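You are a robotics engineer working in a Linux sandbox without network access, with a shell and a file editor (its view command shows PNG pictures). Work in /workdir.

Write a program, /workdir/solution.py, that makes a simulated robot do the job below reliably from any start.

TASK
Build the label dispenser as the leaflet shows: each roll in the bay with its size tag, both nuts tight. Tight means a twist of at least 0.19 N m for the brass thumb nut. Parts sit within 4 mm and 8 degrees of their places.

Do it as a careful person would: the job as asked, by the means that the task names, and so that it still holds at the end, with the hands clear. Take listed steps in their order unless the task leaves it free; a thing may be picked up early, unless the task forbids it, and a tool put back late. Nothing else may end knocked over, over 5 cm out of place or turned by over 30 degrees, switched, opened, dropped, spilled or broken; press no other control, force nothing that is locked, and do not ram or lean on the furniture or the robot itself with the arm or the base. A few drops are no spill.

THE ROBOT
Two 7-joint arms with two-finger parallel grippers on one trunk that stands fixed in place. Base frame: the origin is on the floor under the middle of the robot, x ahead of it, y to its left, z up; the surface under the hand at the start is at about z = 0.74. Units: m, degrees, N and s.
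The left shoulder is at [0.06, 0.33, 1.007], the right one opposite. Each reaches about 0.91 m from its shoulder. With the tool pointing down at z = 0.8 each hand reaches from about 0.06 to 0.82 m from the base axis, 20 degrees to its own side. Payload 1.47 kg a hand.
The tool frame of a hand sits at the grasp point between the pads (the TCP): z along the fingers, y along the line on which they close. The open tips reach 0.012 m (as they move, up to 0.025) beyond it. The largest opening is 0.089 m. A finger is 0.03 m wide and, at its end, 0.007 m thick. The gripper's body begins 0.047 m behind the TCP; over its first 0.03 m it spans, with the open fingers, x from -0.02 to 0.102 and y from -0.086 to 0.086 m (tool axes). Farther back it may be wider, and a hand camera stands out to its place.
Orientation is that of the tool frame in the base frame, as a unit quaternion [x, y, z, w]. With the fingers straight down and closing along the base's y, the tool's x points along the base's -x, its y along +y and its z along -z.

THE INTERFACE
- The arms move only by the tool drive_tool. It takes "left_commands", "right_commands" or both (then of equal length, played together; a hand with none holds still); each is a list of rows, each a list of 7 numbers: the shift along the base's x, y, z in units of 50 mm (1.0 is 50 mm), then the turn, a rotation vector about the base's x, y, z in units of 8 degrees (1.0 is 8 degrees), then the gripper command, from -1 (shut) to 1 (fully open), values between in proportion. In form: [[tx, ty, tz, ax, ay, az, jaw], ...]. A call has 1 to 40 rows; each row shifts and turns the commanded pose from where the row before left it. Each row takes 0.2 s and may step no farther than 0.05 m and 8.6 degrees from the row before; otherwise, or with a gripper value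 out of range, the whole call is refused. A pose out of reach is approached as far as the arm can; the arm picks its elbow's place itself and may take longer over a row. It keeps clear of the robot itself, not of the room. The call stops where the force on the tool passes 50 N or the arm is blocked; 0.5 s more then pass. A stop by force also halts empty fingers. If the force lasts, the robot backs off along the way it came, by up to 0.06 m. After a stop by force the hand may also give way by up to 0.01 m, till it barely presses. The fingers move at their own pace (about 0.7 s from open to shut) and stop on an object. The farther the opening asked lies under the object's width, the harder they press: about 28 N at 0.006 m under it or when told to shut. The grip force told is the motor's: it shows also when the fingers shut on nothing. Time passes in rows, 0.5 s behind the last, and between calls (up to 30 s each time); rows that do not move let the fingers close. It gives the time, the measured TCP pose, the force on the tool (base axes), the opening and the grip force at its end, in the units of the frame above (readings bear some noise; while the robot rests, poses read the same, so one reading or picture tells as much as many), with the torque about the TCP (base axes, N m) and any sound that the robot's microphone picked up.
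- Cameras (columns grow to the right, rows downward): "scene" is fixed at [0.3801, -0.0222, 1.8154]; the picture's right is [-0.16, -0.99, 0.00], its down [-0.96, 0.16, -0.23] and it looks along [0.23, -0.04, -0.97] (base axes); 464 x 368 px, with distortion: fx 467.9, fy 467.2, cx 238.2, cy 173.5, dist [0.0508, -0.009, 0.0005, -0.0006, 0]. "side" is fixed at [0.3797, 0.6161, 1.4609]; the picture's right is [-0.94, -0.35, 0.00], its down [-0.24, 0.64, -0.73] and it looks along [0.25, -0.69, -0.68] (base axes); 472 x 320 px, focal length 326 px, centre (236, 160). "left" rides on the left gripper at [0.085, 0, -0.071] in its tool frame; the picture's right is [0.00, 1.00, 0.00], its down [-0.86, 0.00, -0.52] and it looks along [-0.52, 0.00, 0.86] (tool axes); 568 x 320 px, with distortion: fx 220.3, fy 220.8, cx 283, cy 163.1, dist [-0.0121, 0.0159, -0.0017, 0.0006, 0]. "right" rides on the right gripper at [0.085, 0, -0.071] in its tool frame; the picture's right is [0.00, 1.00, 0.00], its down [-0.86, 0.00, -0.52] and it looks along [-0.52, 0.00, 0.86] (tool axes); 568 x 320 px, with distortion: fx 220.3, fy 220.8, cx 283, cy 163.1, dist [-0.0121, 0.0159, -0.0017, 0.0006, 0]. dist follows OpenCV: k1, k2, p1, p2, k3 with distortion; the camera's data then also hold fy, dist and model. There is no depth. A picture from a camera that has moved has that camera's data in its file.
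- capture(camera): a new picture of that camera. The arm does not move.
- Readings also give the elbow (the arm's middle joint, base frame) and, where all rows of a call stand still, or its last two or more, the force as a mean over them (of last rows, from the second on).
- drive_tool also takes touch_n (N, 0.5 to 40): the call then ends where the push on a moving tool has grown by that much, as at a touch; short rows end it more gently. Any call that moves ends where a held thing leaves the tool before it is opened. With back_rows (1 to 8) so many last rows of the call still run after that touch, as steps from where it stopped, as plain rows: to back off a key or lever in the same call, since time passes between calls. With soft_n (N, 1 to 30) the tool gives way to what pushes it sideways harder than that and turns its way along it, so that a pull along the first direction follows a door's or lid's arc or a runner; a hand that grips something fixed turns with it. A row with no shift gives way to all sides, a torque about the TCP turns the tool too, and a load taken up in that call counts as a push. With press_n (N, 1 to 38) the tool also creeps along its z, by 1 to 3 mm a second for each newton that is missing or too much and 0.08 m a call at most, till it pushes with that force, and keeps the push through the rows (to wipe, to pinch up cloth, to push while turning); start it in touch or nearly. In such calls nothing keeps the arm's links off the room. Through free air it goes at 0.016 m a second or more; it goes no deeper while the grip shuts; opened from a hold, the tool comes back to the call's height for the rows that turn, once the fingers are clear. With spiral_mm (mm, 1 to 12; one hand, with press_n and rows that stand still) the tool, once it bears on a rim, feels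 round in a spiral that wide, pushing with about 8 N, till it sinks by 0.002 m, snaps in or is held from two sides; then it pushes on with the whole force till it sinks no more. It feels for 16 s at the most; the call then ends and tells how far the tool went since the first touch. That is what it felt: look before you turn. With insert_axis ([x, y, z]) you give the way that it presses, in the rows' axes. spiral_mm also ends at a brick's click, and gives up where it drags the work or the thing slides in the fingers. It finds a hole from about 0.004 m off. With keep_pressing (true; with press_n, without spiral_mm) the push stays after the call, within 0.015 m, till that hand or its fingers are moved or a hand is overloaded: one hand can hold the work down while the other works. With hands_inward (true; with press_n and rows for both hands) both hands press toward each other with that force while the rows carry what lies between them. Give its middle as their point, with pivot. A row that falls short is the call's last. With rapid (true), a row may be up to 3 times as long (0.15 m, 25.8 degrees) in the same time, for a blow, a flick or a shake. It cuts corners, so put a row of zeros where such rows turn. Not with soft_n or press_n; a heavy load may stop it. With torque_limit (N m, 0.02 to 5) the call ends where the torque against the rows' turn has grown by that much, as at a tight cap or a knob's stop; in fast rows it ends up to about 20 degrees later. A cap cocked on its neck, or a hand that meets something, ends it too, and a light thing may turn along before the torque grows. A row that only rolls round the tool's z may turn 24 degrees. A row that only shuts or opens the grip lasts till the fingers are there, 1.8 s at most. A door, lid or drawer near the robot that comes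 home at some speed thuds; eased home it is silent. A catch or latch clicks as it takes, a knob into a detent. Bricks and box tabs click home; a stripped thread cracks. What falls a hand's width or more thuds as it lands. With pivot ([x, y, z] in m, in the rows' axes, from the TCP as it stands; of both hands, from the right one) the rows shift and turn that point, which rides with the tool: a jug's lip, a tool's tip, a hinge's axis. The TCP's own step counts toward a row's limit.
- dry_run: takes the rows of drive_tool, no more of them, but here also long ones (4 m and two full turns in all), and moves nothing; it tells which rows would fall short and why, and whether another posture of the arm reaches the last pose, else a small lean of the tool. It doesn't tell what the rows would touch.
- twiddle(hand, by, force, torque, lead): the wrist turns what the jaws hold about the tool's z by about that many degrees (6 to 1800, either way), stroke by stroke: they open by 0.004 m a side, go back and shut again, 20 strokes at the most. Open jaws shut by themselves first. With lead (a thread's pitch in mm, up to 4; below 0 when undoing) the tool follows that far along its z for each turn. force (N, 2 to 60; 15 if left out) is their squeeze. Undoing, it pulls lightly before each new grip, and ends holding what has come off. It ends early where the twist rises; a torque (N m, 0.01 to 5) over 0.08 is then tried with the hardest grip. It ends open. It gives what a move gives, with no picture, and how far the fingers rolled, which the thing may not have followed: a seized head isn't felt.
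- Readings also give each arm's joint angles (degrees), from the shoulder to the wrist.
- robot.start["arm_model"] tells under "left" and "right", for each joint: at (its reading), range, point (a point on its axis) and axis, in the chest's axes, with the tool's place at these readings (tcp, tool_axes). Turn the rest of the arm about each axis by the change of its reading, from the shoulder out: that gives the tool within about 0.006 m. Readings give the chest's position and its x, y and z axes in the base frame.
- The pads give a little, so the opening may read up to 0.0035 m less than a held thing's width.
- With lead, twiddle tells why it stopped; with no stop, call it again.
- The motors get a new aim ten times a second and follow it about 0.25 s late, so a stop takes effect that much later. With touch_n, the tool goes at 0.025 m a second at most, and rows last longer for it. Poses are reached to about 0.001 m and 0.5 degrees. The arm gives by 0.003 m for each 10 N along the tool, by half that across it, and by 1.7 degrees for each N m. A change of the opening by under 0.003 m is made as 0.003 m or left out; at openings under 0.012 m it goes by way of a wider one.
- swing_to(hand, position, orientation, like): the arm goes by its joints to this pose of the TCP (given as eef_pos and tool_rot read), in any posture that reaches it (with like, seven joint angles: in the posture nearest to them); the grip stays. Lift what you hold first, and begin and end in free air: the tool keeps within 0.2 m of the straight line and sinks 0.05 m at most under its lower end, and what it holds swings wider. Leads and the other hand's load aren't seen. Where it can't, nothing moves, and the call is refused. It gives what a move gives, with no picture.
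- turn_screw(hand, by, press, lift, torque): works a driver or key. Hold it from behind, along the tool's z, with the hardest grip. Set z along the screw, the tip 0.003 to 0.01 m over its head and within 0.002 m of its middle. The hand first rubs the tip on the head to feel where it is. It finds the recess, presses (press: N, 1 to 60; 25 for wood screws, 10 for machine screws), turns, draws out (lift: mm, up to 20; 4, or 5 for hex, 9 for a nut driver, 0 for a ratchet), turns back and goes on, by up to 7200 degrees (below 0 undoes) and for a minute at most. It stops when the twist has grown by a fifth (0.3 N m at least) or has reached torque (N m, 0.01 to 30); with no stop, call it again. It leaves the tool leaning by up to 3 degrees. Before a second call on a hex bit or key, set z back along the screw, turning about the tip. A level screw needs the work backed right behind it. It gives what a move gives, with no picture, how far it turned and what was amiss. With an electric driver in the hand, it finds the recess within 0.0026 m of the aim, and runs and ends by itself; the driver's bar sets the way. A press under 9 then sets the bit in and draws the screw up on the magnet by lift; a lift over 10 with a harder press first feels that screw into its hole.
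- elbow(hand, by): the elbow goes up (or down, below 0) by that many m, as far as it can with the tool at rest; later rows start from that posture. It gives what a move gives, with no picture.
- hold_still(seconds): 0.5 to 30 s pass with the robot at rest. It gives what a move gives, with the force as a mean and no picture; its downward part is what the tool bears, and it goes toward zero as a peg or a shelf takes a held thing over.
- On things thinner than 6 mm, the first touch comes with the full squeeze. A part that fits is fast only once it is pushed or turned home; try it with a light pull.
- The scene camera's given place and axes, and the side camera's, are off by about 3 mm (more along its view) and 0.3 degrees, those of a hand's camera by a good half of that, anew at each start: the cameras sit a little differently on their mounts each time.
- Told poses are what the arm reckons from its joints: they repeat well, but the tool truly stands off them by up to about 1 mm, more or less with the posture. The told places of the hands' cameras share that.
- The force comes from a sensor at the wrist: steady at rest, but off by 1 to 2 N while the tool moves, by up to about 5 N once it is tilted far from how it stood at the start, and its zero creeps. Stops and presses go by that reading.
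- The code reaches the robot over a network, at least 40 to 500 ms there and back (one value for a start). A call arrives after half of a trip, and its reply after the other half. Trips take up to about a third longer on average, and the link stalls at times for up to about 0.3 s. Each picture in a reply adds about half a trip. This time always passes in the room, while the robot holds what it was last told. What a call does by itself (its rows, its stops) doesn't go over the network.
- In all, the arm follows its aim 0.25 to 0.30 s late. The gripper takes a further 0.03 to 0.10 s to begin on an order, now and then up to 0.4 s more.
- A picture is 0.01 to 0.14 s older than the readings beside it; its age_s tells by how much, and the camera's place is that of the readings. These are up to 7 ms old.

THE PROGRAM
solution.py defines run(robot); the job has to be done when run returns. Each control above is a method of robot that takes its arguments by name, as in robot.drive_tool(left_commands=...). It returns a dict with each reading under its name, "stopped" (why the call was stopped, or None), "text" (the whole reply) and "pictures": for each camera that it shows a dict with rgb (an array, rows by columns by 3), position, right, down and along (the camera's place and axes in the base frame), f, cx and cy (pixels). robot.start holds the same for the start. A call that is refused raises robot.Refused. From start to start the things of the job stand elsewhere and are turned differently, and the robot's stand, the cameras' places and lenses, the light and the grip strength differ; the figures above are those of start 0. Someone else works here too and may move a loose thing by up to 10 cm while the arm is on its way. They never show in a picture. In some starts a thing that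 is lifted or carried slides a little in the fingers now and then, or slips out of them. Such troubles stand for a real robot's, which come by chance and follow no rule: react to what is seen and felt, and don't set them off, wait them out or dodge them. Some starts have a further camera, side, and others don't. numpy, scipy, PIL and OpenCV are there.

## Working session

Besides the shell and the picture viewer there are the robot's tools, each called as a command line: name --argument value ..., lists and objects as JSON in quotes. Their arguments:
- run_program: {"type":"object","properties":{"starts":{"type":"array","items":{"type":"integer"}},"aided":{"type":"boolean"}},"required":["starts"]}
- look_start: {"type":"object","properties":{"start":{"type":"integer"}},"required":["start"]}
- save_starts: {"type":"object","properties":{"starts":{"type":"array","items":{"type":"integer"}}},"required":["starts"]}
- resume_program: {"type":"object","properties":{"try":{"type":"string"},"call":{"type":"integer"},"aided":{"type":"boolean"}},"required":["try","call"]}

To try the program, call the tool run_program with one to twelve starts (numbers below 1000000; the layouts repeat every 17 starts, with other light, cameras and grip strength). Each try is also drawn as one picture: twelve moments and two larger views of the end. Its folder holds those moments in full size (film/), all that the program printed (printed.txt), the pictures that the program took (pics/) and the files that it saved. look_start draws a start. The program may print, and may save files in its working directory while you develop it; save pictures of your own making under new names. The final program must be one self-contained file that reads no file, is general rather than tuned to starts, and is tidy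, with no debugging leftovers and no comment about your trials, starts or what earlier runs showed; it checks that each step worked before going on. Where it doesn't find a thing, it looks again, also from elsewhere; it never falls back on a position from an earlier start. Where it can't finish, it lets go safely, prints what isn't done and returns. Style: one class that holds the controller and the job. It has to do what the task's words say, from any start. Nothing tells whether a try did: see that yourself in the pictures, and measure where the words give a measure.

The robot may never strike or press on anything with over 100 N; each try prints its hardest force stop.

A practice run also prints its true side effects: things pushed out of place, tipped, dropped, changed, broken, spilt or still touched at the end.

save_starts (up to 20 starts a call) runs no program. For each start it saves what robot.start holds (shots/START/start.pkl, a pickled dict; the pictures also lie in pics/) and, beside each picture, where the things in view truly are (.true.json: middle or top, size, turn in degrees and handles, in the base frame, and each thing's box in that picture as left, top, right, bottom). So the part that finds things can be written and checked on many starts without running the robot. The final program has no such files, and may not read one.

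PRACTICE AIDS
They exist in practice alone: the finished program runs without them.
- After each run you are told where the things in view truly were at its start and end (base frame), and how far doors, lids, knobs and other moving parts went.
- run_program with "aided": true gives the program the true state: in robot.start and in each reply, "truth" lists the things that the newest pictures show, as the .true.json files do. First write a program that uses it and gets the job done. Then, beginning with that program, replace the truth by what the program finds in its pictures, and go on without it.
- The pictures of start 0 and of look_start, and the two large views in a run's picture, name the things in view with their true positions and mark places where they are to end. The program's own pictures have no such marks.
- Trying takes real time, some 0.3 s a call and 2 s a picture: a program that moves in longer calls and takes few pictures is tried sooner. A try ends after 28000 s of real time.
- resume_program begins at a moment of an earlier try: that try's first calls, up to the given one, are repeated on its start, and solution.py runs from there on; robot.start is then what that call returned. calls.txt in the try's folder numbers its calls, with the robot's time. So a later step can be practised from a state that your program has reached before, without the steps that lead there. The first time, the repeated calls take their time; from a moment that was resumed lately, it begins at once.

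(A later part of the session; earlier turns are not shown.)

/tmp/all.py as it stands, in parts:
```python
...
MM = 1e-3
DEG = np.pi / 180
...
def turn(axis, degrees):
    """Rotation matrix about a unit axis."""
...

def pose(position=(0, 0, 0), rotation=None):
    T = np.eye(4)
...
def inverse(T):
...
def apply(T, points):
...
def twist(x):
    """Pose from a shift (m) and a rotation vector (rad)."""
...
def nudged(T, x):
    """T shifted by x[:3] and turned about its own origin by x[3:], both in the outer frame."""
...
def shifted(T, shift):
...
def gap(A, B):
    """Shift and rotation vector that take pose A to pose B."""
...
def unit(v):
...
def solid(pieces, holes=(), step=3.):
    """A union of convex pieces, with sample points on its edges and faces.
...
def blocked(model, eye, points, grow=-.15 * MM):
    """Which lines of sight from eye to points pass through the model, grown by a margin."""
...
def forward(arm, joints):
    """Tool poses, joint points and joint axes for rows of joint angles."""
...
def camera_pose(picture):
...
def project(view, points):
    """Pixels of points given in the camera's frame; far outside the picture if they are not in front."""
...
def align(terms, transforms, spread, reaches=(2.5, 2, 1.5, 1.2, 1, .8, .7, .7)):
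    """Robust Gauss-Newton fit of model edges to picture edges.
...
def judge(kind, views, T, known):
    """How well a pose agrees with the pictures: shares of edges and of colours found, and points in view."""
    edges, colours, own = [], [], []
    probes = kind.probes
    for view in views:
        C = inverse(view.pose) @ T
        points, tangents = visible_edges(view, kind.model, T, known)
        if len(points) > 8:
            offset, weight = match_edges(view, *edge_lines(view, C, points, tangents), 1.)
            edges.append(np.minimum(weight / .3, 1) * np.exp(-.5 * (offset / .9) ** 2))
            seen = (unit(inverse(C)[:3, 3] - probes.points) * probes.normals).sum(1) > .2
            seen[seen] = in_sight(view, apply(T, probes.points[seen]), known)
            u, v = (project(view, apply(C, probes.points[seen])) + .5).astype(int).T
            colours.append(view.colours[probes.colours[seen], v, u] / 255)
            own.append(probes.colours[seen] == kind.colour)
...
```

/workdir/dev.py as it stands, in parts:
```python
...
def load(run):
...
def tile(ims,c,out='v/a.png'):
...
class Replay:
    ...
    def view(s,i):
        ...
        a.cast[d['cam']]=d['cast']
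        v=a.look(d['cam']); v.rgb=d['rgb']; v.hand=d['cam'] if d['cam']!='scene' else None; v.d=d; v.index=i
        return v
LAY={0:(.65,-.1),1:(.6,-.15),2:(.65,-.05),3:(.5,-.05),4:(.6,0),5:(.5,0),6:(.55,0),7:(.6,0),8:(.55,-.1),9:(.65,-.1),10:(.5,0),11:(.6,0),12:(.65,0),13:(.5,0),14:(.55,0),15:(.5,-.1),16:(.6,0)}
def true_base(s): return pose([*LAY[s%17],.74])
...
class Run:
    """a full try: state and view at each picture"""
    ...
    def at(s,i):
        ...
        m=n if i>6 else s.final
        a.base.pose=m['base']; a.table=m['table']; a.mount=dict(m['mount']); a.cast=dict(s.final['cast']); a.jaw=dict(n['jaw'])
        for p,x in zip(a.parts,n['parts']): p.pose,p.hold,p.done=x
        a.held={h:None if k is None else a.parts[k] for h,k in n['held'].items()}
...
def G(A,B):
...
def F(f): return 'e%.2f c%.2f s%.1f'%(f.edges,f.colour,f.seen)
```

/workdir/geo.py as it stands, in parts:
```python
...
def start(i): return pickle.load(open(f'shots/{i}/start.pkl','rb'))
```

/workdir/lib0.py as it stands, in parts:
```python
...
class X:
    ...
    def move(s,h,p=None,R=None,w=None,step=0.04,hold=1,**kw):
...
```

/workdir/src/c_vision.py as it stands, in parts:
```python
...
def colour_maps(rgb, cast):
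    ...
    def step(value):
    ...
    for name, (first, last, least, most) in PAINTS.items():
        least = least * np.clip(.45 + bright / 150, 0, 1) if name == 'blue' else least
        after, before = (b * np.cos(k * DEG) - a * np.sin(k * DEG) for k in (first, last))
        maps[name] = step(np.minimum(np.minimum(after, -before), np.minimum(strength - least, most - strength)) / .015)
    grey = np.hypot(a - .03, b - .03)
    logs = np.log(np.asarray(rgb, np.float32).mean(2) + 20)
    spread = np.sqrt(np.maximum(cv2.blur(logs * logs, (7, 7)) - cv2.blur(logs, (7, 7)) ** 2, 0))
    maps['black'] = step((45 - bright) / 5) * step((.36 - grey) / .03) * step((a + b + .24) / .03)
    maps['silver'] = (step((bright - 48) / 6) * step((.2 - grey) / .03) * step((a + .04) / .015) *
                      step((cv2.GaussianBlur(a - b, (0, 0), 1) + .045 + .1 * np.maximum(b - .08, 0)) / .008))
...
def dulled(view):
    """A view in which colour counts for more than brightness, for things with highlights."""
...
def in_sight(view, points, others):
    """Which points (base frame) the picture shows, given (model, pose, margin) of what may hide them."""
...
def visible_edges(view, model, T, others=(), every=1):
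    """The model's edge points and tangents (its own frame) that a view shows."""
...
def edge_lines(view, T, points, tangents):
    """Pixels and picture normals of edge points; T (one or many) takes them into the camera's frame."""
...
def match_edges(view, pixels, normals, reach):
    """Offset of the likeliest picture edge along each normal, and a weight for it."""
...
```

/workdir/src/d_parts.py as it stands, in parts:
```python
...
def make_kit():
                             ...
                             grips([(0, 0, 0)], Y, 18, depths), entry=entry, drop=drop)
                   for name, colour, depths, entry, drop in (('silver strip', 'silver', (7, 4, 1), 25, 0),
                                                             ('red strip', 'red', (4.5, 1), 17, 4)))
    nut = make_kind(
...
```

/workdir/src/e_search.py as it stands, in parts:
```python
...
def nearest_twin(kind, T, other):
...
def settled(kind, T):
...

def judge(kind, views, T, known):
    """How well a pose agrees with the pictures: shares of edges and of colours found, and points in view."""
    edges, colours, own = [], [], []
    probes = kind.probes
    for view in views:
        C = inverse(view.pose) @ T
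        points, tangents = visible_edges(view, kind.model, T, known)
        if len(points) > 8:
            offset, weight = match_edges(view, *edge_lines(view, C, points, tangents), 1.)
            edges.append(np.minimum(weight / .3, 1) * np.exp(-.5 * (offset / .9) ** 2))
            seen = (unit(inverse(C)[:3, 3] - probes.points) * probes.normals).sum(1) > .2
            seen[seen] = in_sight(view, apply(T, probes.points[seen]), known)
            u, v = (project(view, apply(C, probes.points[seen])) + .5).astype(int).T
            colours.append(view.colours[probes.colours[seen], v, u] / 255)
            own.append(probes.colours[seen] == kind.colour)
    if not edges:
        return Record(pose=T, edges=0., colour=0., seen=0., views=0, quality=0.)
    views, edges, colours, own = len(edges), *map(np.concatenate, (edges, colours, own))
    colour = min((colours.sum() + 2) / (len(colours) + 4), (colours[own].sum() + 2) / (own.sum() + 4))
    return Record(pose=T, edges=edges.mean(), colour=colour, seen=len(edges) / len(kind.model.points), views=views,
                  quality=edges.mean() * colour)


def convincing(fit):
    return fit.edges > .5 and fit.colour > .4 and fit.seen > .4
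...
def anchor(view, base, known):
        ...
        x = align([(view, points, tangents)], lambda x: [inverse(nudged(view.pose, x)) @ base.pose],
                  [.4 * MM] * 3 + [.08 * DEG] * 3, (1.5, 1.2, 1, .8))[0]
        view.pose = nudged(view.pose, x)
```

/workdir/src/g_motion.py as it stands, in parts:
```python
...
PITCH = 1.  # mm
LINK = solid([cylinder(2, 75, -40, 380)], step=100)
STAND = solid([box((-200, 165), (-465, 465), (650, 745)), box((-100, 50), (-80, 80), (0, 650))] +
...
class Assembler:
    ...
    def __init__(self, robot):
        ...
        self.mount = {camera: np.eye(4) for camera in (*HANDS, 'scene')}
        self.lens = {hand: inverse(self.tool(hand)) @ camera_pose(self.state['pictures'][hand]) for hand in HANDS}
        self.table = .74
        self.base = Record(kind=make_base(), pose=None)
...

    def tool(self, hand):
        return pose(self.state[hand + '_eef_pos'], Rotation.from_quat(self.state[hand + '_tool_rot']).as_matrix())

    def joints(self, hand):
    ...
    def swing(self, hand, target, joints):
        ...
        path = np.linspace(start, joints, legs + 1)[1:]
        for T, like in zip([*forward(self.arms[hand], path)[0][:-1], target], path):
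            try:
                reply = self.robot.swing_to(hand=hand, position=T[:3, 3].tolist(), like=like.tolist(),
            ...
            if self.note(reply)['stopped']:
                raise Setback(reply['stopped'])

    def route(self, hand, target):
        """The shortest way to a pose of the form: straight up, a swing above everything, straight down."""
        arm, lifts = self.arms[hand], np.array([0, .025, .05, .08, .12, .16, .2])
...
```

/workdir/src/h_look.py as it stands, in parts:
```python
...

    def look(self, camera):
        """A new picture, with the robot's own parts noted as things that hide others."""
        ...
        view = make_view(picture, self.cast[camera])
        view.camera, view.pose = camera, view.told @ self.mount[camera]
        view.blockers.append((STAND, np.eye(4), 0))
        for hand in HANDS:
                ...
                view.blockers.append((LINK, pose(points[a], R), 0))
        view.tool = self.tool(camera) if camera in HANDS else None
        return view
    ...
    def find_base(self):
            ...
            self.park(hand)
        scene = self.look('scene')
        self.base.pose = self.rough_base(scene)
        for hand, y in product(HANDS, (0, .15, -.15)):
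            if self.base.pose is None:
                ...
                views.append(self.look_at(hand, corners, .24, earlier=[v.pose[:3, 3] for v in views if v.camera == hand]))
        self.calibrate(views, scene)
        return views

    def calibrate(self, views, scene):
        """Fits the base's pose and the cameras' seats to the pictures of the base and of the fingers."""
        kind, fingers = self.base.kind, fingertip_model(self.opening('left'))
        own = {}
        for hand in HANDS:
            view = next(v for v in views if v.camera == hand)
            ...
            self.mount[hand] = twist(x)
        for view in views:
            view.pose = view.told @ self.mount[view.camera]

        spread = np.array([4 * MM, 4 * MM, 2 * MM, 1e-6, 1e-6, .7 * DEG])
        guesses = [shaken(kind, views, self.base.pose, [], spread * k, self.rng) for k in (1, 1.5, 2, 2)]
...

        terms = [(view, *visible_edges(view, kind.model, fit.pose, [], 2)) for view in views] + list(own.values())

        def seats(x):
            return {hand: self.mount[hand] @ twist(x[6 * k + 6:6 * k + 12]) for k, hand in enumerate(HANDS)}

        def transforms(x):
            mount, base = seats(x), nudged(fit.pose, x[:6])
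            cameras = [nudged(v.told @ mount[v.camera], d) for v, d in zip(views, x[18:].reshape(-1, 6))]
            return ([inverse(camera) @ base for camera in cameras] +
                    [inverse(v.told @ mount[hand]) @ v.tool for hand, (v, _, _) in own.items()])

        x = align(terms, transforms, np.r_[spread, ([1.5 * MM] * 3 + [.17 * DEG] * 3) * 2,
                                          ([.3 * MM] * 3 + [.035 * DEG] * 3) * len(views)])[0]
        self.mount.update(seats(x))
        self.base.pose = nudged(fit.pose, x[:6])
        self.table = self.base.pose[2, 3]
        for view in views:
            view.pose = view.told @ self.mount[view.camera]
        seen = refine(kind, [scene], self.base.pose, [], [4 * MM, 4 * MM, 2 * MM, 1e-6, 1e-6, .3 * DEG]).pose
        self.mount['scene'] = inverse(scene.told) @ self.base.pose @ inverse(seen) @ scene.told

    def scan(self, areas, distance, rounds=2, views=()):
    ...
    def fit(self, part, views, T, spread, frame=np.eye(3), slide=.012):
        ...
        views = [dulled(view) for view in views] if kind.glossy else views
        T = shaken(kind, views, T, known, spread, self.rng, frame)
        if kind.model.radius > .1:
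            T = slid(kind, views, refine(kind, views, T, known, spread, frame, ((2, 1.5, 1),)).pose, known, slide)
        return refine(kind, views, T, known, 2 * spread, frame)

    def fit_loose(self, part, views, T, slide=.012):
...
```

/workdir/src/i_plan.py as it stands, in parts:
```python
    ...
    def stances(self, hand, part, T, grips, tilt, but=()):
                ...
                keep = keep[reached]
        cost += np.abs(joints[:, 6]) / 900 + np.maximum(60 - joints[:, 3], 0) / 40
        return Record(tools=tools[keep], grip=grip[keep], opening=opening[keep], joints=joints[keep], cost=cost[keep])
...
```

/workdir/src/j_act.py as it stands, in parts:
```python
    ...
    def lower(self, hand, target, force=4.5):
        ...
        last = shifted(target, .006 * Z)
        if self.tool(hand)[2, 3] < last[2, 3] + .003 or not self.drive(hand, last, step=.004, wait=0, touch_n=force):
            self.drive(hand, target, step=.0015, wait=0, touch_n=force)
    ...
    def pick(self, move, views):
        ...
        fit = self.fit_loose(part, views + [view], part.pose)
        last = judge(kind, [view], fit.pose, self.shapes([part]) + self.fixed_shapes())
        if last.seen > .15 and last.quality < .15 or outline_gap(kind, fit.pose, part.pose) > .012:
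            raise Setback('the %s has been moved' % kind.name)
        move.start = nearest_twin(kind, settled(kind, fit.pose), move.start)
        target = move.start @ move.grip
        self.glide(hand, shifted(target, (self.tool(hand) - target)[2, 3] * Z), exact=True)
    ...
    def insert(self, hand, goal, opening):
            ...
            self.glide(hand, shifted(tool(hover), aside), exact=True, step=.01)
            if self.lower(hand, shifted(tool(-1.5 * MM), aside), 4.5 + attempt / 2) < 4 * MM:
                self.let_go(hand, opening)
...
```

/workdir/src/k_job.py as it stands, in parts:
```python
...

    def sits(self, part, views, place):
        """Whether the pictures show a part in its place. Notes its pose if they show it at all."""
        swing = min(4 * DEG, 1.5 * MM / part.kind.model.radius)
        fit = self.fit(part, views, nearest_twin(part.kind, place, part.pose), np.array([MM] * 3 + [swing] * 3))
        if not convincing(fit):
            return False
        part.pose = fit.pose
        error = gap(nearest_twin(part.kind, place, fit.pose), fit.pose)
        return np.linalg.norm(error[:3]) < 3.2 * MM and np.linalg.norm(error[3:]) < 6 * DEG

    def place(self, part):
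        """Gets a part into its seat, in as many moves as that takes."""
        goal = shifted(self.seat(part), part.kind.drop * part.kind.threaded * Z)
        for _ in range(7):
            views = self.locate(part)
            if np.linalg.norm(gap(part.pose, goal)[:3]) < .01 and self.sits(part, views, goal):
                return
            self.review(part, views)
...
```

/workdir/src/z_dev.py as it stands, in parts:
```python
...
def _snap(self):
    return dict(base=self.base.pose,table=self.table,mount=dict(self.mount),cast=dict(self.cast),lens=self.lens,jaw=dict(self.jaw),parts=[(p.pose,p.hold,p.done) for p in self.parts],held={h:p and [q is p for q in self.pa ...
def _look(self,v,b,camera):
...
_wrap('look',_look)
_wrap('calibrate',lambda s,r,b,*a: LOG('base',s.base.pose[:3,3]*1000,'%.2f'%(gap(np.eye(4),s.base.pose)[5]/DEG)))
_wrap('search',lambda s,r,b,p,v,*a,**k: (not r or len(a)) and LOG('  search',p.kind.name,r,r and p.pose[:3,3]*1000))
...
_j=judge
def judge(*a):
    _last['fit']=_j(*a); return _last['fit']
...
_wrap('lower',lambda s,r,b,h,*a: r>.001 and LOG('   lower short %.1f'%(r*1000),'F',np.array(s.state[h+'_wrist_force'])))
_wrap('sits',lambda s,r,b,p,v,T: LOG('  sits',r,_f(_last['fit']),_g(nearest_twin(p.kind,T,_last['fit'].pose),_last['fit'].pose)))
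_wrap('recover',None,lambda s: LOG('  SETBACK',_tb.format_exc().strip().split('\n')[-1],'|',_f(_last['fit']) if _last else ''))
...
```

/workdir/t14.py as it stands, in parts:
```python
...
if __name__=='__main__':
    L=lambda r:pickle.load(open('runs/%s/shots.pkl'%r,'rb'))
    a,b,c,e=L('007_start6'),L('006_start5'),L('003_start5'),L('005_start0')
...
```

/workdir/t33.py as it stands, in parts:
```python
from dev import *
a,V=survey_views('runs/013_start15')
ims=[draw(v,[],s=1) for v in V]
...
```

View /workdir/v/a.png

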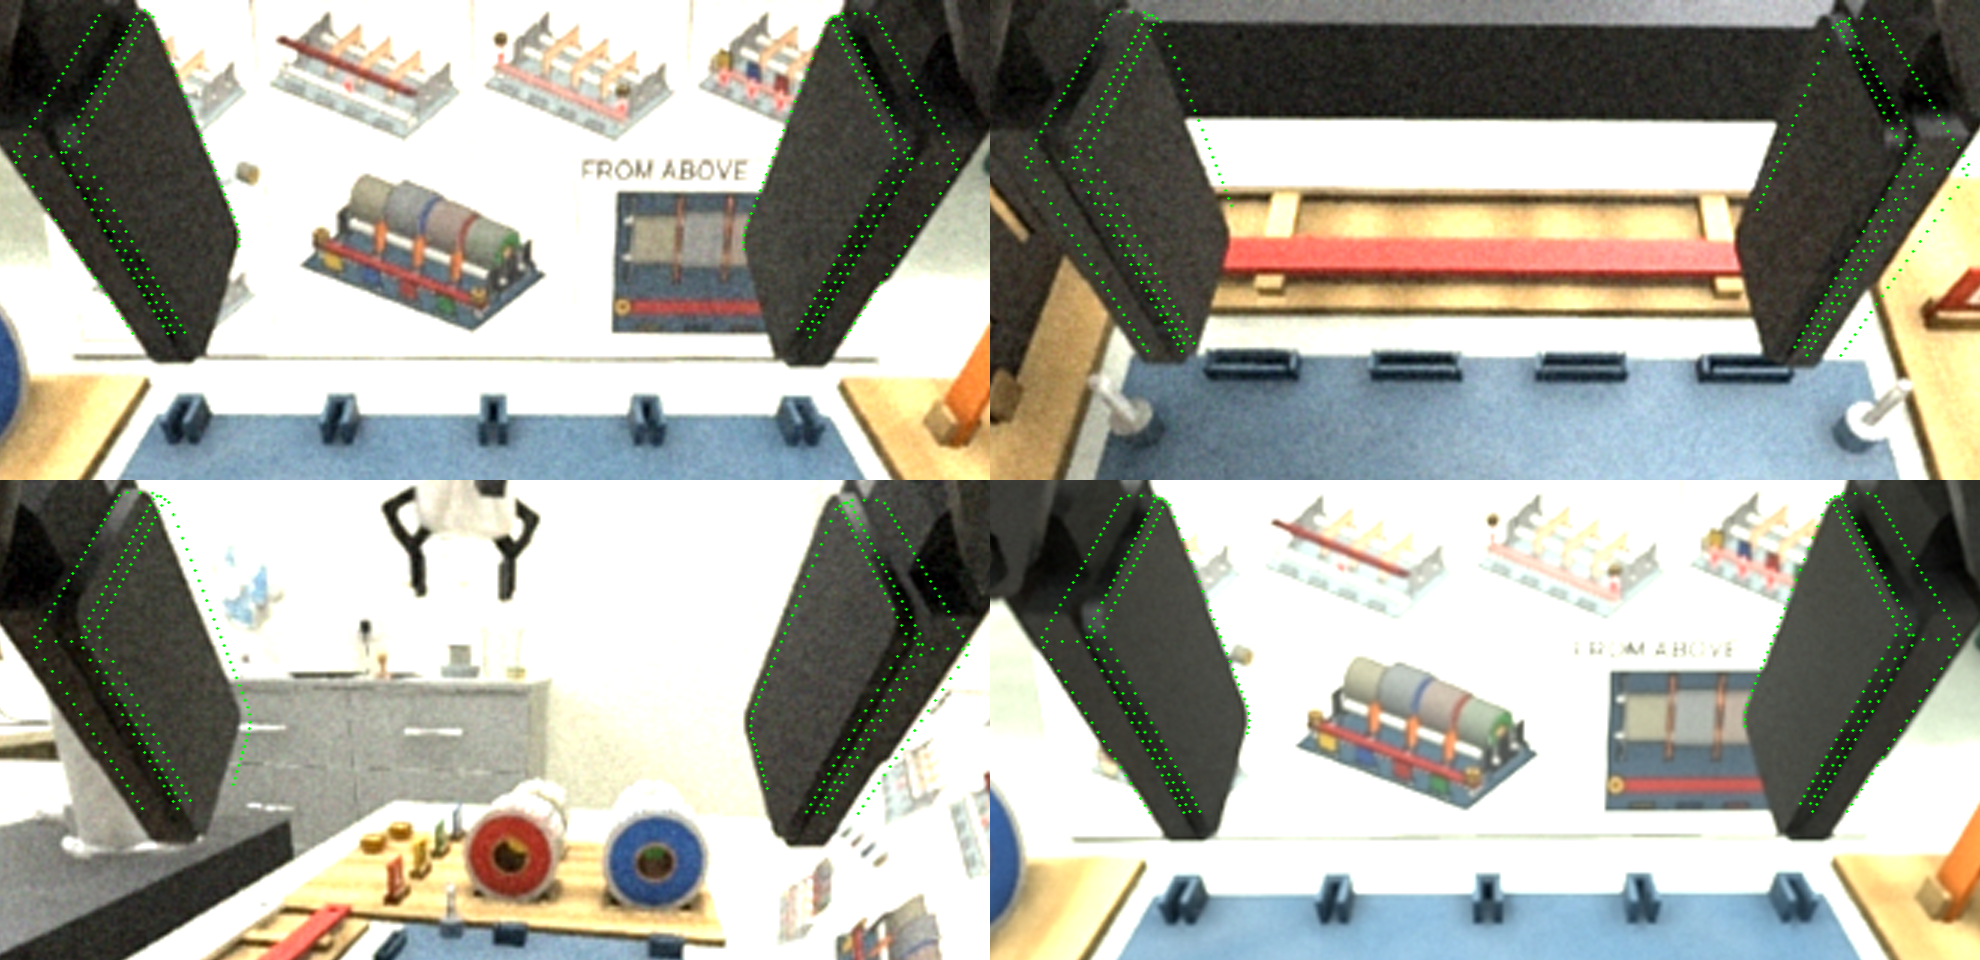

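```bash
cd /workdir && python - <<'E'
p='src/g_motion.py'; s=open(p).read()
s=s.replace('''                raise Setback(reply['stopped'])

    def route''','''                raise Setback(reply['stopped'])
        self.drive(hand)  # the arm comes to rest

    def route''')
open(p,'w').write(s)
p='src/h_look.py'; s=open(p).read()
s=s.replace("view.tool = self.tool(camera) if camera in HANDS else None","view.tool = view.told @ inverse(self.lens[camera]) if camera in HANDS else None")
old=s[s.index("        own = {}\n"):s.index("        for view in views:\n            view.pose = view.told @ self.mount[view.camera]\n\n        spread")]
new='''        own = []
        for hand in HANDS:
            seat, eye = inverse(self.lens[hand]), self.lens[hand][:3, 3]
            keep = fingers.points[:, 2] > fingers.corners[:, 2].max() - 27 * MM
            keep &= ~blocked(fingers, eye, 2 * fingers.points - eye, -.25 * MM)
            terms = [(view, fingers.points[keep][k::2], fingers.tangents[keep][k::2])
                     for k, view in zip((0, 1, 0), (v for v in views if v.camera == hand))]
            x = align(terms, lambda x: [inverse(twist(x)) @ seat] * len(terms), [2 * MM] * 3 + [.17 * DEG] * 3,
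                      (7, 6, 5, 4, 3, 3, 2, 2, 1.5, 1, 1, .7))[0]
            self.mount[hand] = twist(x)
            own += terms
'''
s=s.replace(old,new)
s=s.replace("for view in views] + list(own.values())","for view in views] + own")
s=s.replace("[inverse(v.told @ mount[hand]) @ v.tool for hand, (v, _, _) in own.items()])","[inverse(self.lens[v.camera] @ mount[v.camera]) for v, _, _ in own])")
s=s.replace("        view.tool = view.told @ inverse(self.lens[camera]) if camera in HANDS else None\n","")
open(p,'w').write(s)
p='dev.py'; s=open(p).read()
s=s.replace("v.d=d; v.index=i\n        return v\ndef G(","v.d=d; v.index=i; v.tool=v.told@inverse(a.lens[v.hand]) if v.hand else None\n        return v\ndef G(")
open(p,'w').write(s)
E
cat > t40.py <<'E'
from dev import *
R=Run('014_start5')
V=[R.view(i) for i in range(27)]; a=R.at(27); P=[p.pose for p in a.parts]
for p in a.parts: p.pose=None
a.mount={c:np.eye(4) for c in a.mount}
for v in V: v.pose=v.told
a.calibrate(V[1:7],V[0])
print(G(true_base(5),a.base.pose),[G(np.eye(4),a.mount[h]) for h in HANDS])
for v in V: v.pose=v.told@a.mount[v.camera]
for p,T in zip(a.parts,P): p.pose=T
p=a.parts[13]; print(p.kind.name); T=pose([.385,.391,.764],turn(Z,90)); ims=[]
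for v in V[1:]:
    f=judge(p.kind,[v],T,a.shapes([p])+a.fixed_shapes())
    if f.seen>.2 and np.linalg.norm(v.pose[:3,3]-T[:3,3])<.4:
        print(v.index,F(f),v.d['cast'])
        c=project(v,apply(inverse(v.pose),T[:3,3])).astype(int); sl=np.s_[max(c[1]-25,0):c[1]+25,max(c[0]-25,0):c[0]+25]
        ims+=[cv2.resize(v.rgb[sl][::-1,::-1,::-1],None,fx=4,fy=4,interpolation=0),cv2.resize(cv2.cvtColor(v.colours[p.kind.colour][sl][::-1,::-1],cv2.COLOR_GRAY2BGR),None,fx=4,fy=4,interpolation=0)]
tile(ims,8)
print(F(a.fit_loose(p,V[1:17],T)), a.search(p,V[1:17]))
E
export OMP_NUM_THREADS=1 OPENBLAS_NUM_THREADS=1; python t40.py
```

```text
[-0.39 -0.16  0.07] mm [-0.    0.   -0.05] deg ['[0.62 1.67 1.05] mm [-0.05  0.17  0.02] deg', '[0.09 2.75 3.73] mm [ 0.08 -0.2  -0.37] deg']
M tag
11 e0.70 c0.64 s0.5 [-0.04  0.01]
12 e0.74 c0.60 s0.5 [-0.04  0.01]
13 e0.84 c0.31 s0.4 [-0.04  0.01]
14 e0.46 c0.67 s0.5 [-0.04  0.01]
19 e0.67 c0.77 s0.5 [-0.04  0.01]
25 e0.81 c0.17 s0.5 [-0.04  0.01]
e0.73 c0.35 s3.6 False
```

View /workdir/v/a.png

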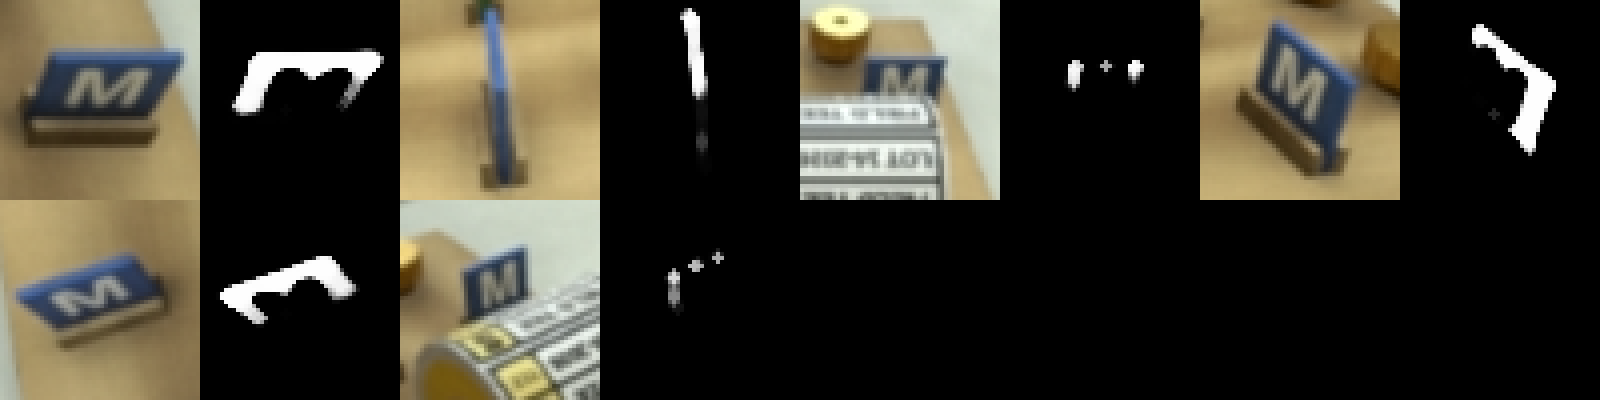

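```bash
cd /workdir && cat > t41.py <<'E'
from dev import *
R=Run('014_start5'); a=R.a
for h in HANDS: print(h,G(np.eye(4),a.lens[h]))
for i in (1,2,3,4,5,6,7,8,27,28,29,47,49,81,83,85):
    d=R.shots[i]; h=d['cam']; print(i,h,G(a.lens[h],inverse(d['tools'][h])@camera_pose(d)),d.get('age_s'),d['f'],d['cx'],d['cy'])
print(R.start['pictures']['right']['cx'])
E
export OMP_NUM_THREADS=1 OPENBLAS_NUM_THREADS=1; python t41.py
```

```text
left [ 84.9   0.3 -70.2] mm [-24.43 -24.35  87.61] deg
right [ 85.3   -1.44 -71.  ] mm [-24.43 -24.28  87.58] deg
1 right [0.16 0.36 0.26] mm [ 0.09 -0.02  0.08] deg 0.02 220.3 283.0 163.1
2 right [-0.23  2.51  0.  ] mm [ 0.08 -0.08  0.02] deg 0.015 220.3 283.0 163.1
3 right [ 0.44  2.14 -0.4 ] mm [ 0.17 -0.1   0.09] deg 0.015 220.3 283.0 163.1
4 left [ 0.56 -0.15 -0.12] mm [ 0.    0.01 -0.04] deg 0.029 220.3 283.0 163.1
5 left [ 0.62 -0.35 -0.15] mm [ 0.05 -0.07  0.06] deg 0.033 220.3 283.0 163.1
6 left [ 0.35  0.27 -0.33] mm [0.13 0.09 0.01] deg 0.047 220.3 283.0 163.1
7 right [-0.42  2.77  0.03] mm [ 0.15 -0.13  0.02] deg 0.028 220.3 283.0 163.1
8 right [ 0.06  1.68 -0.37] mm [ 0.09 -0.12  0.02] deg 0.019 220.3 283.0 163.1
27 right [-1.18  1.08  0.64] mm [ 0.08 -0.01 -0.04] deg 0.024 220.3 283.0 163.1
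28 right [-0.96  2.24  0.1 ] mm [ 0.13 -0.05 -0.09] deg 0.014 220.3 283.0 163.1
29 left [ 0.44 -0.34  0.07] mm [ 0.04 -0.09  0.04] deg 0.019 220.3 283.0 163.1
47 right [-1.3   1.22  0.02] mm [ 0.11 -0.05  0.03] deg 0.016 220.3 283.0 163.1
49 right [-1.    1.24 -0.  ] mm [ 0.22 -0.05  0.01] deg 0.013 220.3 283.0 163.1
81 right [-0.44  2.74  0.16] mm [ 0.13 -0.14  0.09] deg 0.044 220.3 283.0 163.1
83 right [-0.54  2.79 -0.77] mm [ 0.12 -0.02  0.04] deg 0.012 220.3 283.0 163.1
85 right [-0.56  2.58  0.07] mm [ 0.11 -0.1   0.01] deg 0.045 220.3 283.0 163.1
283.0
```

```bash
cd /workdir && cat > t42.py <<'E'
from dev import *
def show(name,shots,start):
    for h in HANDS:
        S=[d for d in shots if d['cam']==h]
        A=np.vstack([np.c_[d['tools'][h][:3,:3],np.eye(3)] for d in S]); y=np.concatenate([np.array(d['position'])-d['tools'][h][:3,3] for d in S])
        x=np.linalg.lstsq(A,y,rcond=None)[0]; r=(y-A@x).reshape(-1,3)*1000
        Rr=Rotation.from_matrix([d['tools'][h][:3,:3].T@camera_pose(d)[:3,:3] for d in S]); m=Rr.mean()
        rr=np.array([d['tools'][h][:3,:3]@(q*m.inv()).as_rotvec() for d,q in zip(S,Rr)])/DEG
        print(name,h,len(S),'lens',x[:3]*1000,'bias',x[3:]*1000,'res',r.std(0),'rot',m.as_rotvec()/DEG,rr.mean(0),rr.std(0))
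    print(S[0]['position'],S[0]['right'],S[0]['along'])
for run in ('014_start5','013_start4','013_start9','013_start15','010_start22','011_start56'):
    try: show(run,pickle.load(open('runs/%s/shots.pkl'%run,'rb')),None)
    except Exception as e: print(run,repr(e))
E
export OMP_NUM_THREADS=1 OPENBLAS_NUM_THREADS=1; python t42.py
```

```text
014_start5 left 50 lens [ 85.1   -0.   -70.63] bias [ 0.28  0.13 -0.52] res [0.22 0.18 0.16] rot [-24.4  -24.42  87.57] [ 0.02  0.04 -0.01] [0.04 0.04 0.06]
014_start5 right 88 lens [ 85.11   0.03 -70.56] bias [-0.27 -1.04  0.47] res [0.19 0.21 0.23] rot [-24.4  -24.43  87.57] [0.03 0.03 0.01] [0.04 0.07 0.05]
[ 0.35 -0.    0.94] [0. 1. 0.] [ 0.72  0.   -0.69]
013_start4 left 7 lens [ 85.05   0.09 -70.8 ] bias [-0.22 -0.22 -0.82] res [0.14 0.2  0.11] rot [-24.4  -24.39  87.55] [ 0.02 -0.03  0.01] [0.03 0.03 0.08]
013_start4 right 9 lens [ 85.08   0.12 -70.86] bias [0.   1.21 0.29] res [0.31 0.55 0.38] rot [-24.45 -24.37  87.49] [-0.01 -0.02  0.  ] [0.08 0.1  0.13]
[0.46 0.   0.94] [-0.  1.  0.] [ 0.72  0.   -0.69]
013_start9 left 7 lens [ 85.3    0.17 -71.12] bias [-0.03 -0.45 -0.86] res [0.21 0.26 0.47] rot [-24.4  -24.42  87.66] [-0.11 -0.04 -0.04] [0.05 0.07 0.12]
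013_start9 right 9 lens [ 85.2   -0.14 -70.83] bias [-1.06  0.27  0.42] res [0.28 0.2  0.3 ] rot [-24.41 -24.43  87.64] [-0.08 -0.01 -0.02] [0.05 0.07 0.03]
[ 0.44 -0.1   0.88] [ 0.01  1.   -0.  ] [ 0.91 -0.01 -0.4 ]
013_start15 left 7 lens [ 85.05  -0.11 -71.52] bias [-0.18  0.36 -1.36] res [0.3  0.23 0.29] rot [-24.45 -24.36  87.54] [-0.07 -0.03 -0.  ] [0.06 0.07 0.07]
013_start15 right 9 lens [ 85.15  -0.1  -70.73] bias [ 0.77 -0.61  0.33] res [0.19 0.14 0.32] rot [-24.42 -24.38  87.58] [-0.   -0.03 -0.  ] [0.04 0.06 0.07]
[ 0.35 -0.09  0.94] [0. 1. 0.] [ 0.72  0.   -0.7 ]
010_start22 KeyError('tools')
011_start56 KeyError('tools')
```

```bash
cd /workdir && python - <<'E'
def sub(p,*pairs):
    s=open(p).read()
    for a,b in pairs:
        assert a in s,(p,a)
        s=s.replace(a,b)
    open(p,'w').write(s)
sub('src/g_motion.py',
("LINK = solid(","LENS = np.array([85, 0, -70.7]) * MM  # a hand camera's place in its tool frame\nLINK = solid("),
('''        self.lens = {hand: inverse(self.tool(hand)) @ camera_pose(self.state['pictures'][hand]) for hand in HANDS}
''','''        self.drift = {camera: np.zeros(3) for camera in self.mount}
        self.misreadings, self.lens = {}, {}
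        for hand in HANDS:
            camera = camera_pose(self.state['pictures'][hand])
            self.lens[hand] = pose(LENS, self.reading(hand)[:3, :3].T @ camera[:3, :3])
            self.misreadings[hand] = [camera[:3, 3] - apply(self.reading(hand), LENS)]
'''),
('''    def tool(self, hand):
        return pose(self.state[hand + '_eef_pos'], Rotation.from_quat(self.state[hand + '_tool_rot']).as_matrix())
''','''    def reading(self, hand):
        return pose(self.state[hand + '_eef_pos'], Rotation.from_quat(self.state[hand + '_tool_rot']).as_matrix())

    def tool(self, hand):
        """A tool's pose: its reading, corrected by what the pictures have shown."""
        return shifted(self.reading(hand), np.median(self.misreadings[hand][-15:], 0) + self.drift[hand])
'''),
('''        for T, like in zip([*forward(self.arms[hand], path)[0][:-1], target], path):
''','''        target = shifted(target, (self.reading(hand) - self.tool(hand))[:3, 3])
        for T, like in zip([*forward(self.arms[hand], path)[0][:-1], target], path):
'''),
("        self.drive(hand)  # the arm comes to rest\n",""))
sub('src/h_look.py',
('''        view.camera, view.pose = camera, view.told @ self.mount[camera]
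''','''        view.camera = camera
        view.pose = self.true_pose(view)
        if camera in HANDS:
            self.misreadings[camera].append(view.told[:3, 3] - apply(self.reading(camera), LENS))
'''),
('''    def look(self, camera):''','''    def true_pose(self, view):
        return shifted(view.told, self.drift[view.camera]) @ self.mount[view.camera]

    def look(self, camera):'''),
("            view.pose = view.told @ self.mount[view.camera]\n","            view.pose = self.true_pose(view)\n"),
('''        def seats(x):
            return {hand: self.mount[hand] @ twist(x[6 * k + 6:6 * k + 12]) for k, hand in enumerate(HANDS)}

        def transforms(x):
            mount, base = seats(x), nudged(fit.pose, x[:6])
            cameras = [nudged(v.told @ mount[v.camera], d) for v, d in zip(views, x[18:].reshape(-1, 6))]
''','''        def unpack(x):
            return (nudged(fit.pose, x[:6]), dict(zip(HANDS, x[6:12].reshape(2, 3))),
                    {hand: self.mount[hand] @ twist(d) for hand, d in zip(HANDS, x[12:24].reshape(2, 6))})

        def transforms(x):
            base, drift, mount = unpack(x)
            cameras = [nudged(shifted(v.told, drift[v.camera]) @ mount[v.camera], d) for v, d in zip(views, x[24:].reshape(-1, 6))]
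'''),
('''np.r_[spread, ([1.5 * MM] * 3 + [.17 * DEG] * 3) * 2,''','''np.r_[spread, [.5 * MM] * 6, ([1.5 * MM] * 3 + [.17 * DEG] * 3) * 2,'''),
('''        self.mount.update(seats(x))
        self.base.pose = nudged(fit.pose, x[:6])
''','''        self.base.pose, drift, mount = unpack(x)
        self.drift.update(drift)
        self.mount.update(mount)
'''),
('''        T = shaken(kind, views, T, known, spread, self.rng, frame)
        if kind.model.radius > .1:
            T = slid(kind, views, refine(kind, views, T, known, spread, frame, ((2, 1.5, 1),)).pose, known, slide)
        return refine(kind, views, T, known, 2 * spread, frame)
''','''        fits = []
        for start in (T, shaken(kind, views, T, known, spread, self.rng, frame)):
            if kind.model.radius > .1:
                start = slid(kind, views, refine(kind, views, start, known, spread, frame, ((2, 1.5, 1),)).pose, known, slide)
            fits.append(refine(kind, views, start, known, 2 * spread, frame))
        return max(fits, key=lambda fit: fit.quality)
'''),
('''        seen = refine(kind, [scene], self.base.pose, [], [4 * MM, 4 * MM, 2 * MM, 1e-6, 1e-6, .3 * DEG]).pose
        self.mount['scene'] = inverse(scene.told) @ self.base.pose @ inverse(seen) @ scene.told
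''',''),
("def calibrate(self, views, scene):","def calibrate(self, views):"),("self.calibrate(views, scene)","self.calibrate(views)"),
('''        scene = self.look('scene')
        self.base.pose = self.rough_base(scene)
''','''        self.base.pose = self.rough_base(self.look('scene'))
'''))
sub('src/c_vision.py',
('''        least = least * np.clip(.45 + bright / 150, 0, 1) if name == 'blue' else least
        after, before = (b * np.cos(k * DEG) - a * np.sin(k * DEG) for k in (first, last))
        maps[name] = step(np.minimum(np.minimum(after, -before), np.minimum(strength - least, most - strength)) / .015)
''','''        after, before = (b * np.cos(k * DEG) - a * np.sin(k * DEG) for k in (first, last))
        within = np.minimum(np.minimum(after, -before), most - strength)
        maps[name] = step(np.minimum(within, strength - least) / .015)
        if name == 'blue':  # it fades in the shade, where it comes near the colour of the base
            maps[name] = np.maximum(step(np.minimum(within, strength - least * np.clip(.45 + bright / 150, 0, 1)) / .015),
                                    .5 * step(np.minimum(within + .03, strength - .4 * least) / .015))
'''))
s=open('src/e_search.py').read()
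old=s[s.index('def judge('):s.index('def convincing')]
new='''def judge(kind, views, T, known):
    """How well a pose agrees with the pictures: shares of edges and of colours found, and points in view.

    Pictures from near count for more."""
    sums, count, probes = np.zeros((3, 2)), 0, kind.probes
    for view in views:
        C = inverse(view.pose) @ T
        points, tangents = visible_edges(view, kind.model, T, known)
        if len(points) > 8:
            offset, weight = match_edges(view, *edge_lines(view, C, points, tangents), 1.)
            edges = np.minimum(weight / .3, 1) * np.exp(-.5 * (offset / .9) ** 2)
            seen = (unit(inverse(C)[:3, 3] - probes.points) * probes.normals).sum(1) > .2
            seen[seen] = in_sight(view, apply(T, probes.points[seen]), known)
            u, v = (project(view, apply(C, probes.points[seen])) + .5).astype(int).T
            colours = view.colours[probes.colours[seen], v, u] / 255
            nearness = min((view.focal[0] / max(C[2, 3], .1) / 1000) ** 2, 2)
            sums += nearness * np.array([(a.sum(), len(a)) for a in (edges, colours, colours[probes.colours[seen] == kind.colour])])
            count += len(points)
    edges, *colours = (sums[:, 0] + [0, 2, 2]) / (sums[:, 1] + [1, 4, 4])
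    return Record(pose=T, edges=edges, colour=min(colours), seen=count / len(kind.model.points), quality=edges * min(colours))


'''
open('src/e_search.py','w').write(s.replace(old,new))
sub('src/e_search.py',("[.4 * MM] * 3 + [.08 * DEG] * 3, (1.5, 1.2, 1, .8))[0]","[.6 * MM] * 3 + [.08 * DEG] * 3, (2, 1.5, 1.2, 1, .8))[0]"))
sub('src/d_parts.py',("(7, 4, 1), 25, 0)","(7, 4.5), 25, 0)"),("(4.5, 1), 17, 4)","(4.5,), 17, 4)"))
sub('src/i_plan.py',("cost += np.abs(joints[:, 6]) / 900 +","cost += .6 * np.linalg.norm(T[:3, 3] - self.arms[hand].points[0]) - .3 + np.abs(joints[:, 6]) / 900 +"))
sub('src/j_act.py',
("aside), 4.5 + attempt / 2) < 4 * MM","aside), 8 + attempt) < 4 * MM"),
("step=.004, wait=0, touch_n=force","step=.0035, wait=0, touch_n=force"),
('''        move.start = nearest_twin(kind, settled(kind, fit.pose), move.start)
''','''        own = [dulled(view) if kind.glossy else view]
        T = refine(kind, own, fit.pose, known, [.4 * MM] * 2 + [1e-6] * 4, reaches=((1.5, 1.2, 1, .8),)).pose
        across = (move.start @ move.grip)[:3, 1]
        T = shifted(fit.pose, across * np.clip(across @ (T - fit.pose)[:3, 3], -2 * MM, 2 * MM))
        move.start = nearest_twin(kind, settled(kind, T), move.start)
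'''),
('''        last = judge(kind, [view], fit.pose, self.shapes([part]) + self.fixed_shapes())
''','''        known = self.shapes([part]) + self.fixed_shapes()
        last = judge(kind, [view], fit.pose, known)
'''))
s=open('src/k_job.py').read()
old=s[s.index('    def sits('):s.index('    def place(')]
new='''    def sits(self, part, views, place):
        """Whether the pictures show a part in its place. Notes its pose if they show it at all."""
        kind = part.kind
        place = nearest_twin(kind, place, part.pose)
        spread = np.array([MM] * 3 + [min(4 * DEG, 1.5 * MM / kind.model.radius)] * 3)
        fit = refine(kind, [dulled(view) if kind.glossy else view for view in views], place,
                     self.shapes([part]) + self.fixed_shapes(), spread / 2, reaches=((1.5, 1.2, 1), (.8, .7)))
        fit = max(fit, self.fit(part, views, place, spread), key=lambda other: other.edges + .06 * (other is fit))
        if not convincing(fit):
            return False
        part.pose = fit.pose
        error = gap(nearest_twin(kind, place, fit.pose), fit.pose)
        if kind.model.radius > .1:  # a slender part's turn about itself hardly shows
            error[3:] = np.cross(error[3:], place[:3, :3] @ kind.length)
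        return np.linalg.norm(error[:3]) < 3.2 * MM and np.linalg.norm(error[3:]) < min(6 * DEG, 5 * MM / kind.model.radius)

'''
open('src/k_job.py','w').write(s.replace(old,new))
sub('src/z_dev.py',("mount=dict(self.mount),","mount=dict(self.mount),drift=dict(self.drift),"),
("'%.2f'%(gap(np.eye(4),s.base.pose)[5]/DEG)))","'%.2f'%(gap(np.eye(4),s.base.pose)[5]/DEG),[(s.drift[h]*1000,_g(np.eye(4),s.mount[h])) for h in HANDS]))"),
("_wrap('sits',lambda s,r,b,p,v,T: LOG('  sits',r,_f(_last['fit']),_g(nearest_twin(p.kind,T,_last['fit'].pose),_last['fit'].pose)))",
 "_wrap('sits',lambda s,r,b,p,v,T: LOG('  sits',r,_f(_last['fit']),_g(nearest_twin(p.kind,T,p.pose),p.pose)))"))
sub('dev.py',("a.mount=dict(m['mount']);","a.mount=dict(m['mount']); a.drift.update(m.get('drift',{}));"),
("        for p,x in zip(a.parts,n['parts'])","        for h in HANDS: a.misreadings[h]=[-a.drift[h]]\n        for p,x in zip(a.parts,n['parts'])"))
E
cat > t40.py <<'E'
from dev import *
R=Run('014_start5')
V=[R.view(i) for i in range(27)]; a=R.at(27); P=[p.pose for p in a.parts]
for p in a.parts: p.pose=None
a.mount={c:np.eye(4) for c in a.mount}
for v in V: v.pose=v.told
a.calibrate(V[1:7])
print(G(true_base(5),a.base.pose),[(G(np.eye(4),a.mount[h]),a.drift[h]*1000) for h in HANDS])
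for v in V: v.pose=a.true_pose(v)
for p,T in zip(a.parts,P): p.pose=T
p=a.parts[13]; print(p.kind.name); T=pose([.385,.391,.764],turn(Z,90)); ims=[]
print(F(a.fit_loose(p,V[1:17],T)), a.search(p,V[1:17]))
mount,drift,B=dict(a.mount),dict(a.drift),a.base.pose
for i,k in ((85,5),(98,6),(51,2),(114,8)):
    W=[R.view(i-1),R.view(i)]; a.mount,a.drift,a.base.pose=mount,drift,B; p=a.parts[k]
    parts=[(q.kind.model,q.pose,1.5*MM) for q in a.parts if q.pose is not None]
    for v in W: v.pose=o=a.true_pose(v); anchor(v,a.base,parts); print('  ',v.camera,G(o,v.pose))
    print(p.kind.name,a.sits(p,W,a.seat(p)),G(nearest_twin(p.kind,a.seat(p),p.pose),p.pose))
E
export OMP_NUM_THREADS=1 OPENBLAS_NUM_THREADS=1; python t40.py; ./build.sh
```

```text
[-0.24 -0.24  0.  ] mm [-0.    0.    0.02] deg [('[0.83 1.56 1.42] mm [-0.    0.18 -0.04] deg', array([-0.09, -0.42,  0.28])), ('[-1.75  2.57  3.37] mm [ 0.03  0.03 -0.3 ] deg', array([ 0.09,  0.42, -0.28]))]
M tag
e0.76 c0.68 s3.6 True
   left [0.03 0.17 0.42] mm [-0.02  0.   -0.01] deg
   right [ 0.37 -0.02 -0.41] mm [ 0.01 -0.03  0.01] deg
divider True [ 0.27 -0.29 -0.21] mm [-0.13 -0.26 -0.04] deg
   left [0.13 0.09 0.34] mm [-0.02 -0.01 -0.  ] deg
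   right [ 0.12 -0.01 -0.35] mm [-0.02 -0.03  0.01] deg
divider True [-0.55 -0.53  0.24] mm [ 0.43  0.06 -0.09] deg
   left [-0.16 -0.03  0.14] mm [-0.01  0.01 -0.02] deg
   right [ 0.36  0.37 -0.22] mm [ 0.03 -0.04  0.  ] deg
roller True [-0.58  0.22  0.35] mm [-0.02 -0.   -0.21] deg
   left [-0.12 -0.51  0.58] mm [-0.02 -0.03 -0.  ] deg
   right [-0.41  0.3  -0.25] mm [0.02 0.05 0.05] deg
red strip True [ 0.13 -0.2   1.23] mm [-0.04 -0.22  0.11] deg
1927 solution.py
```

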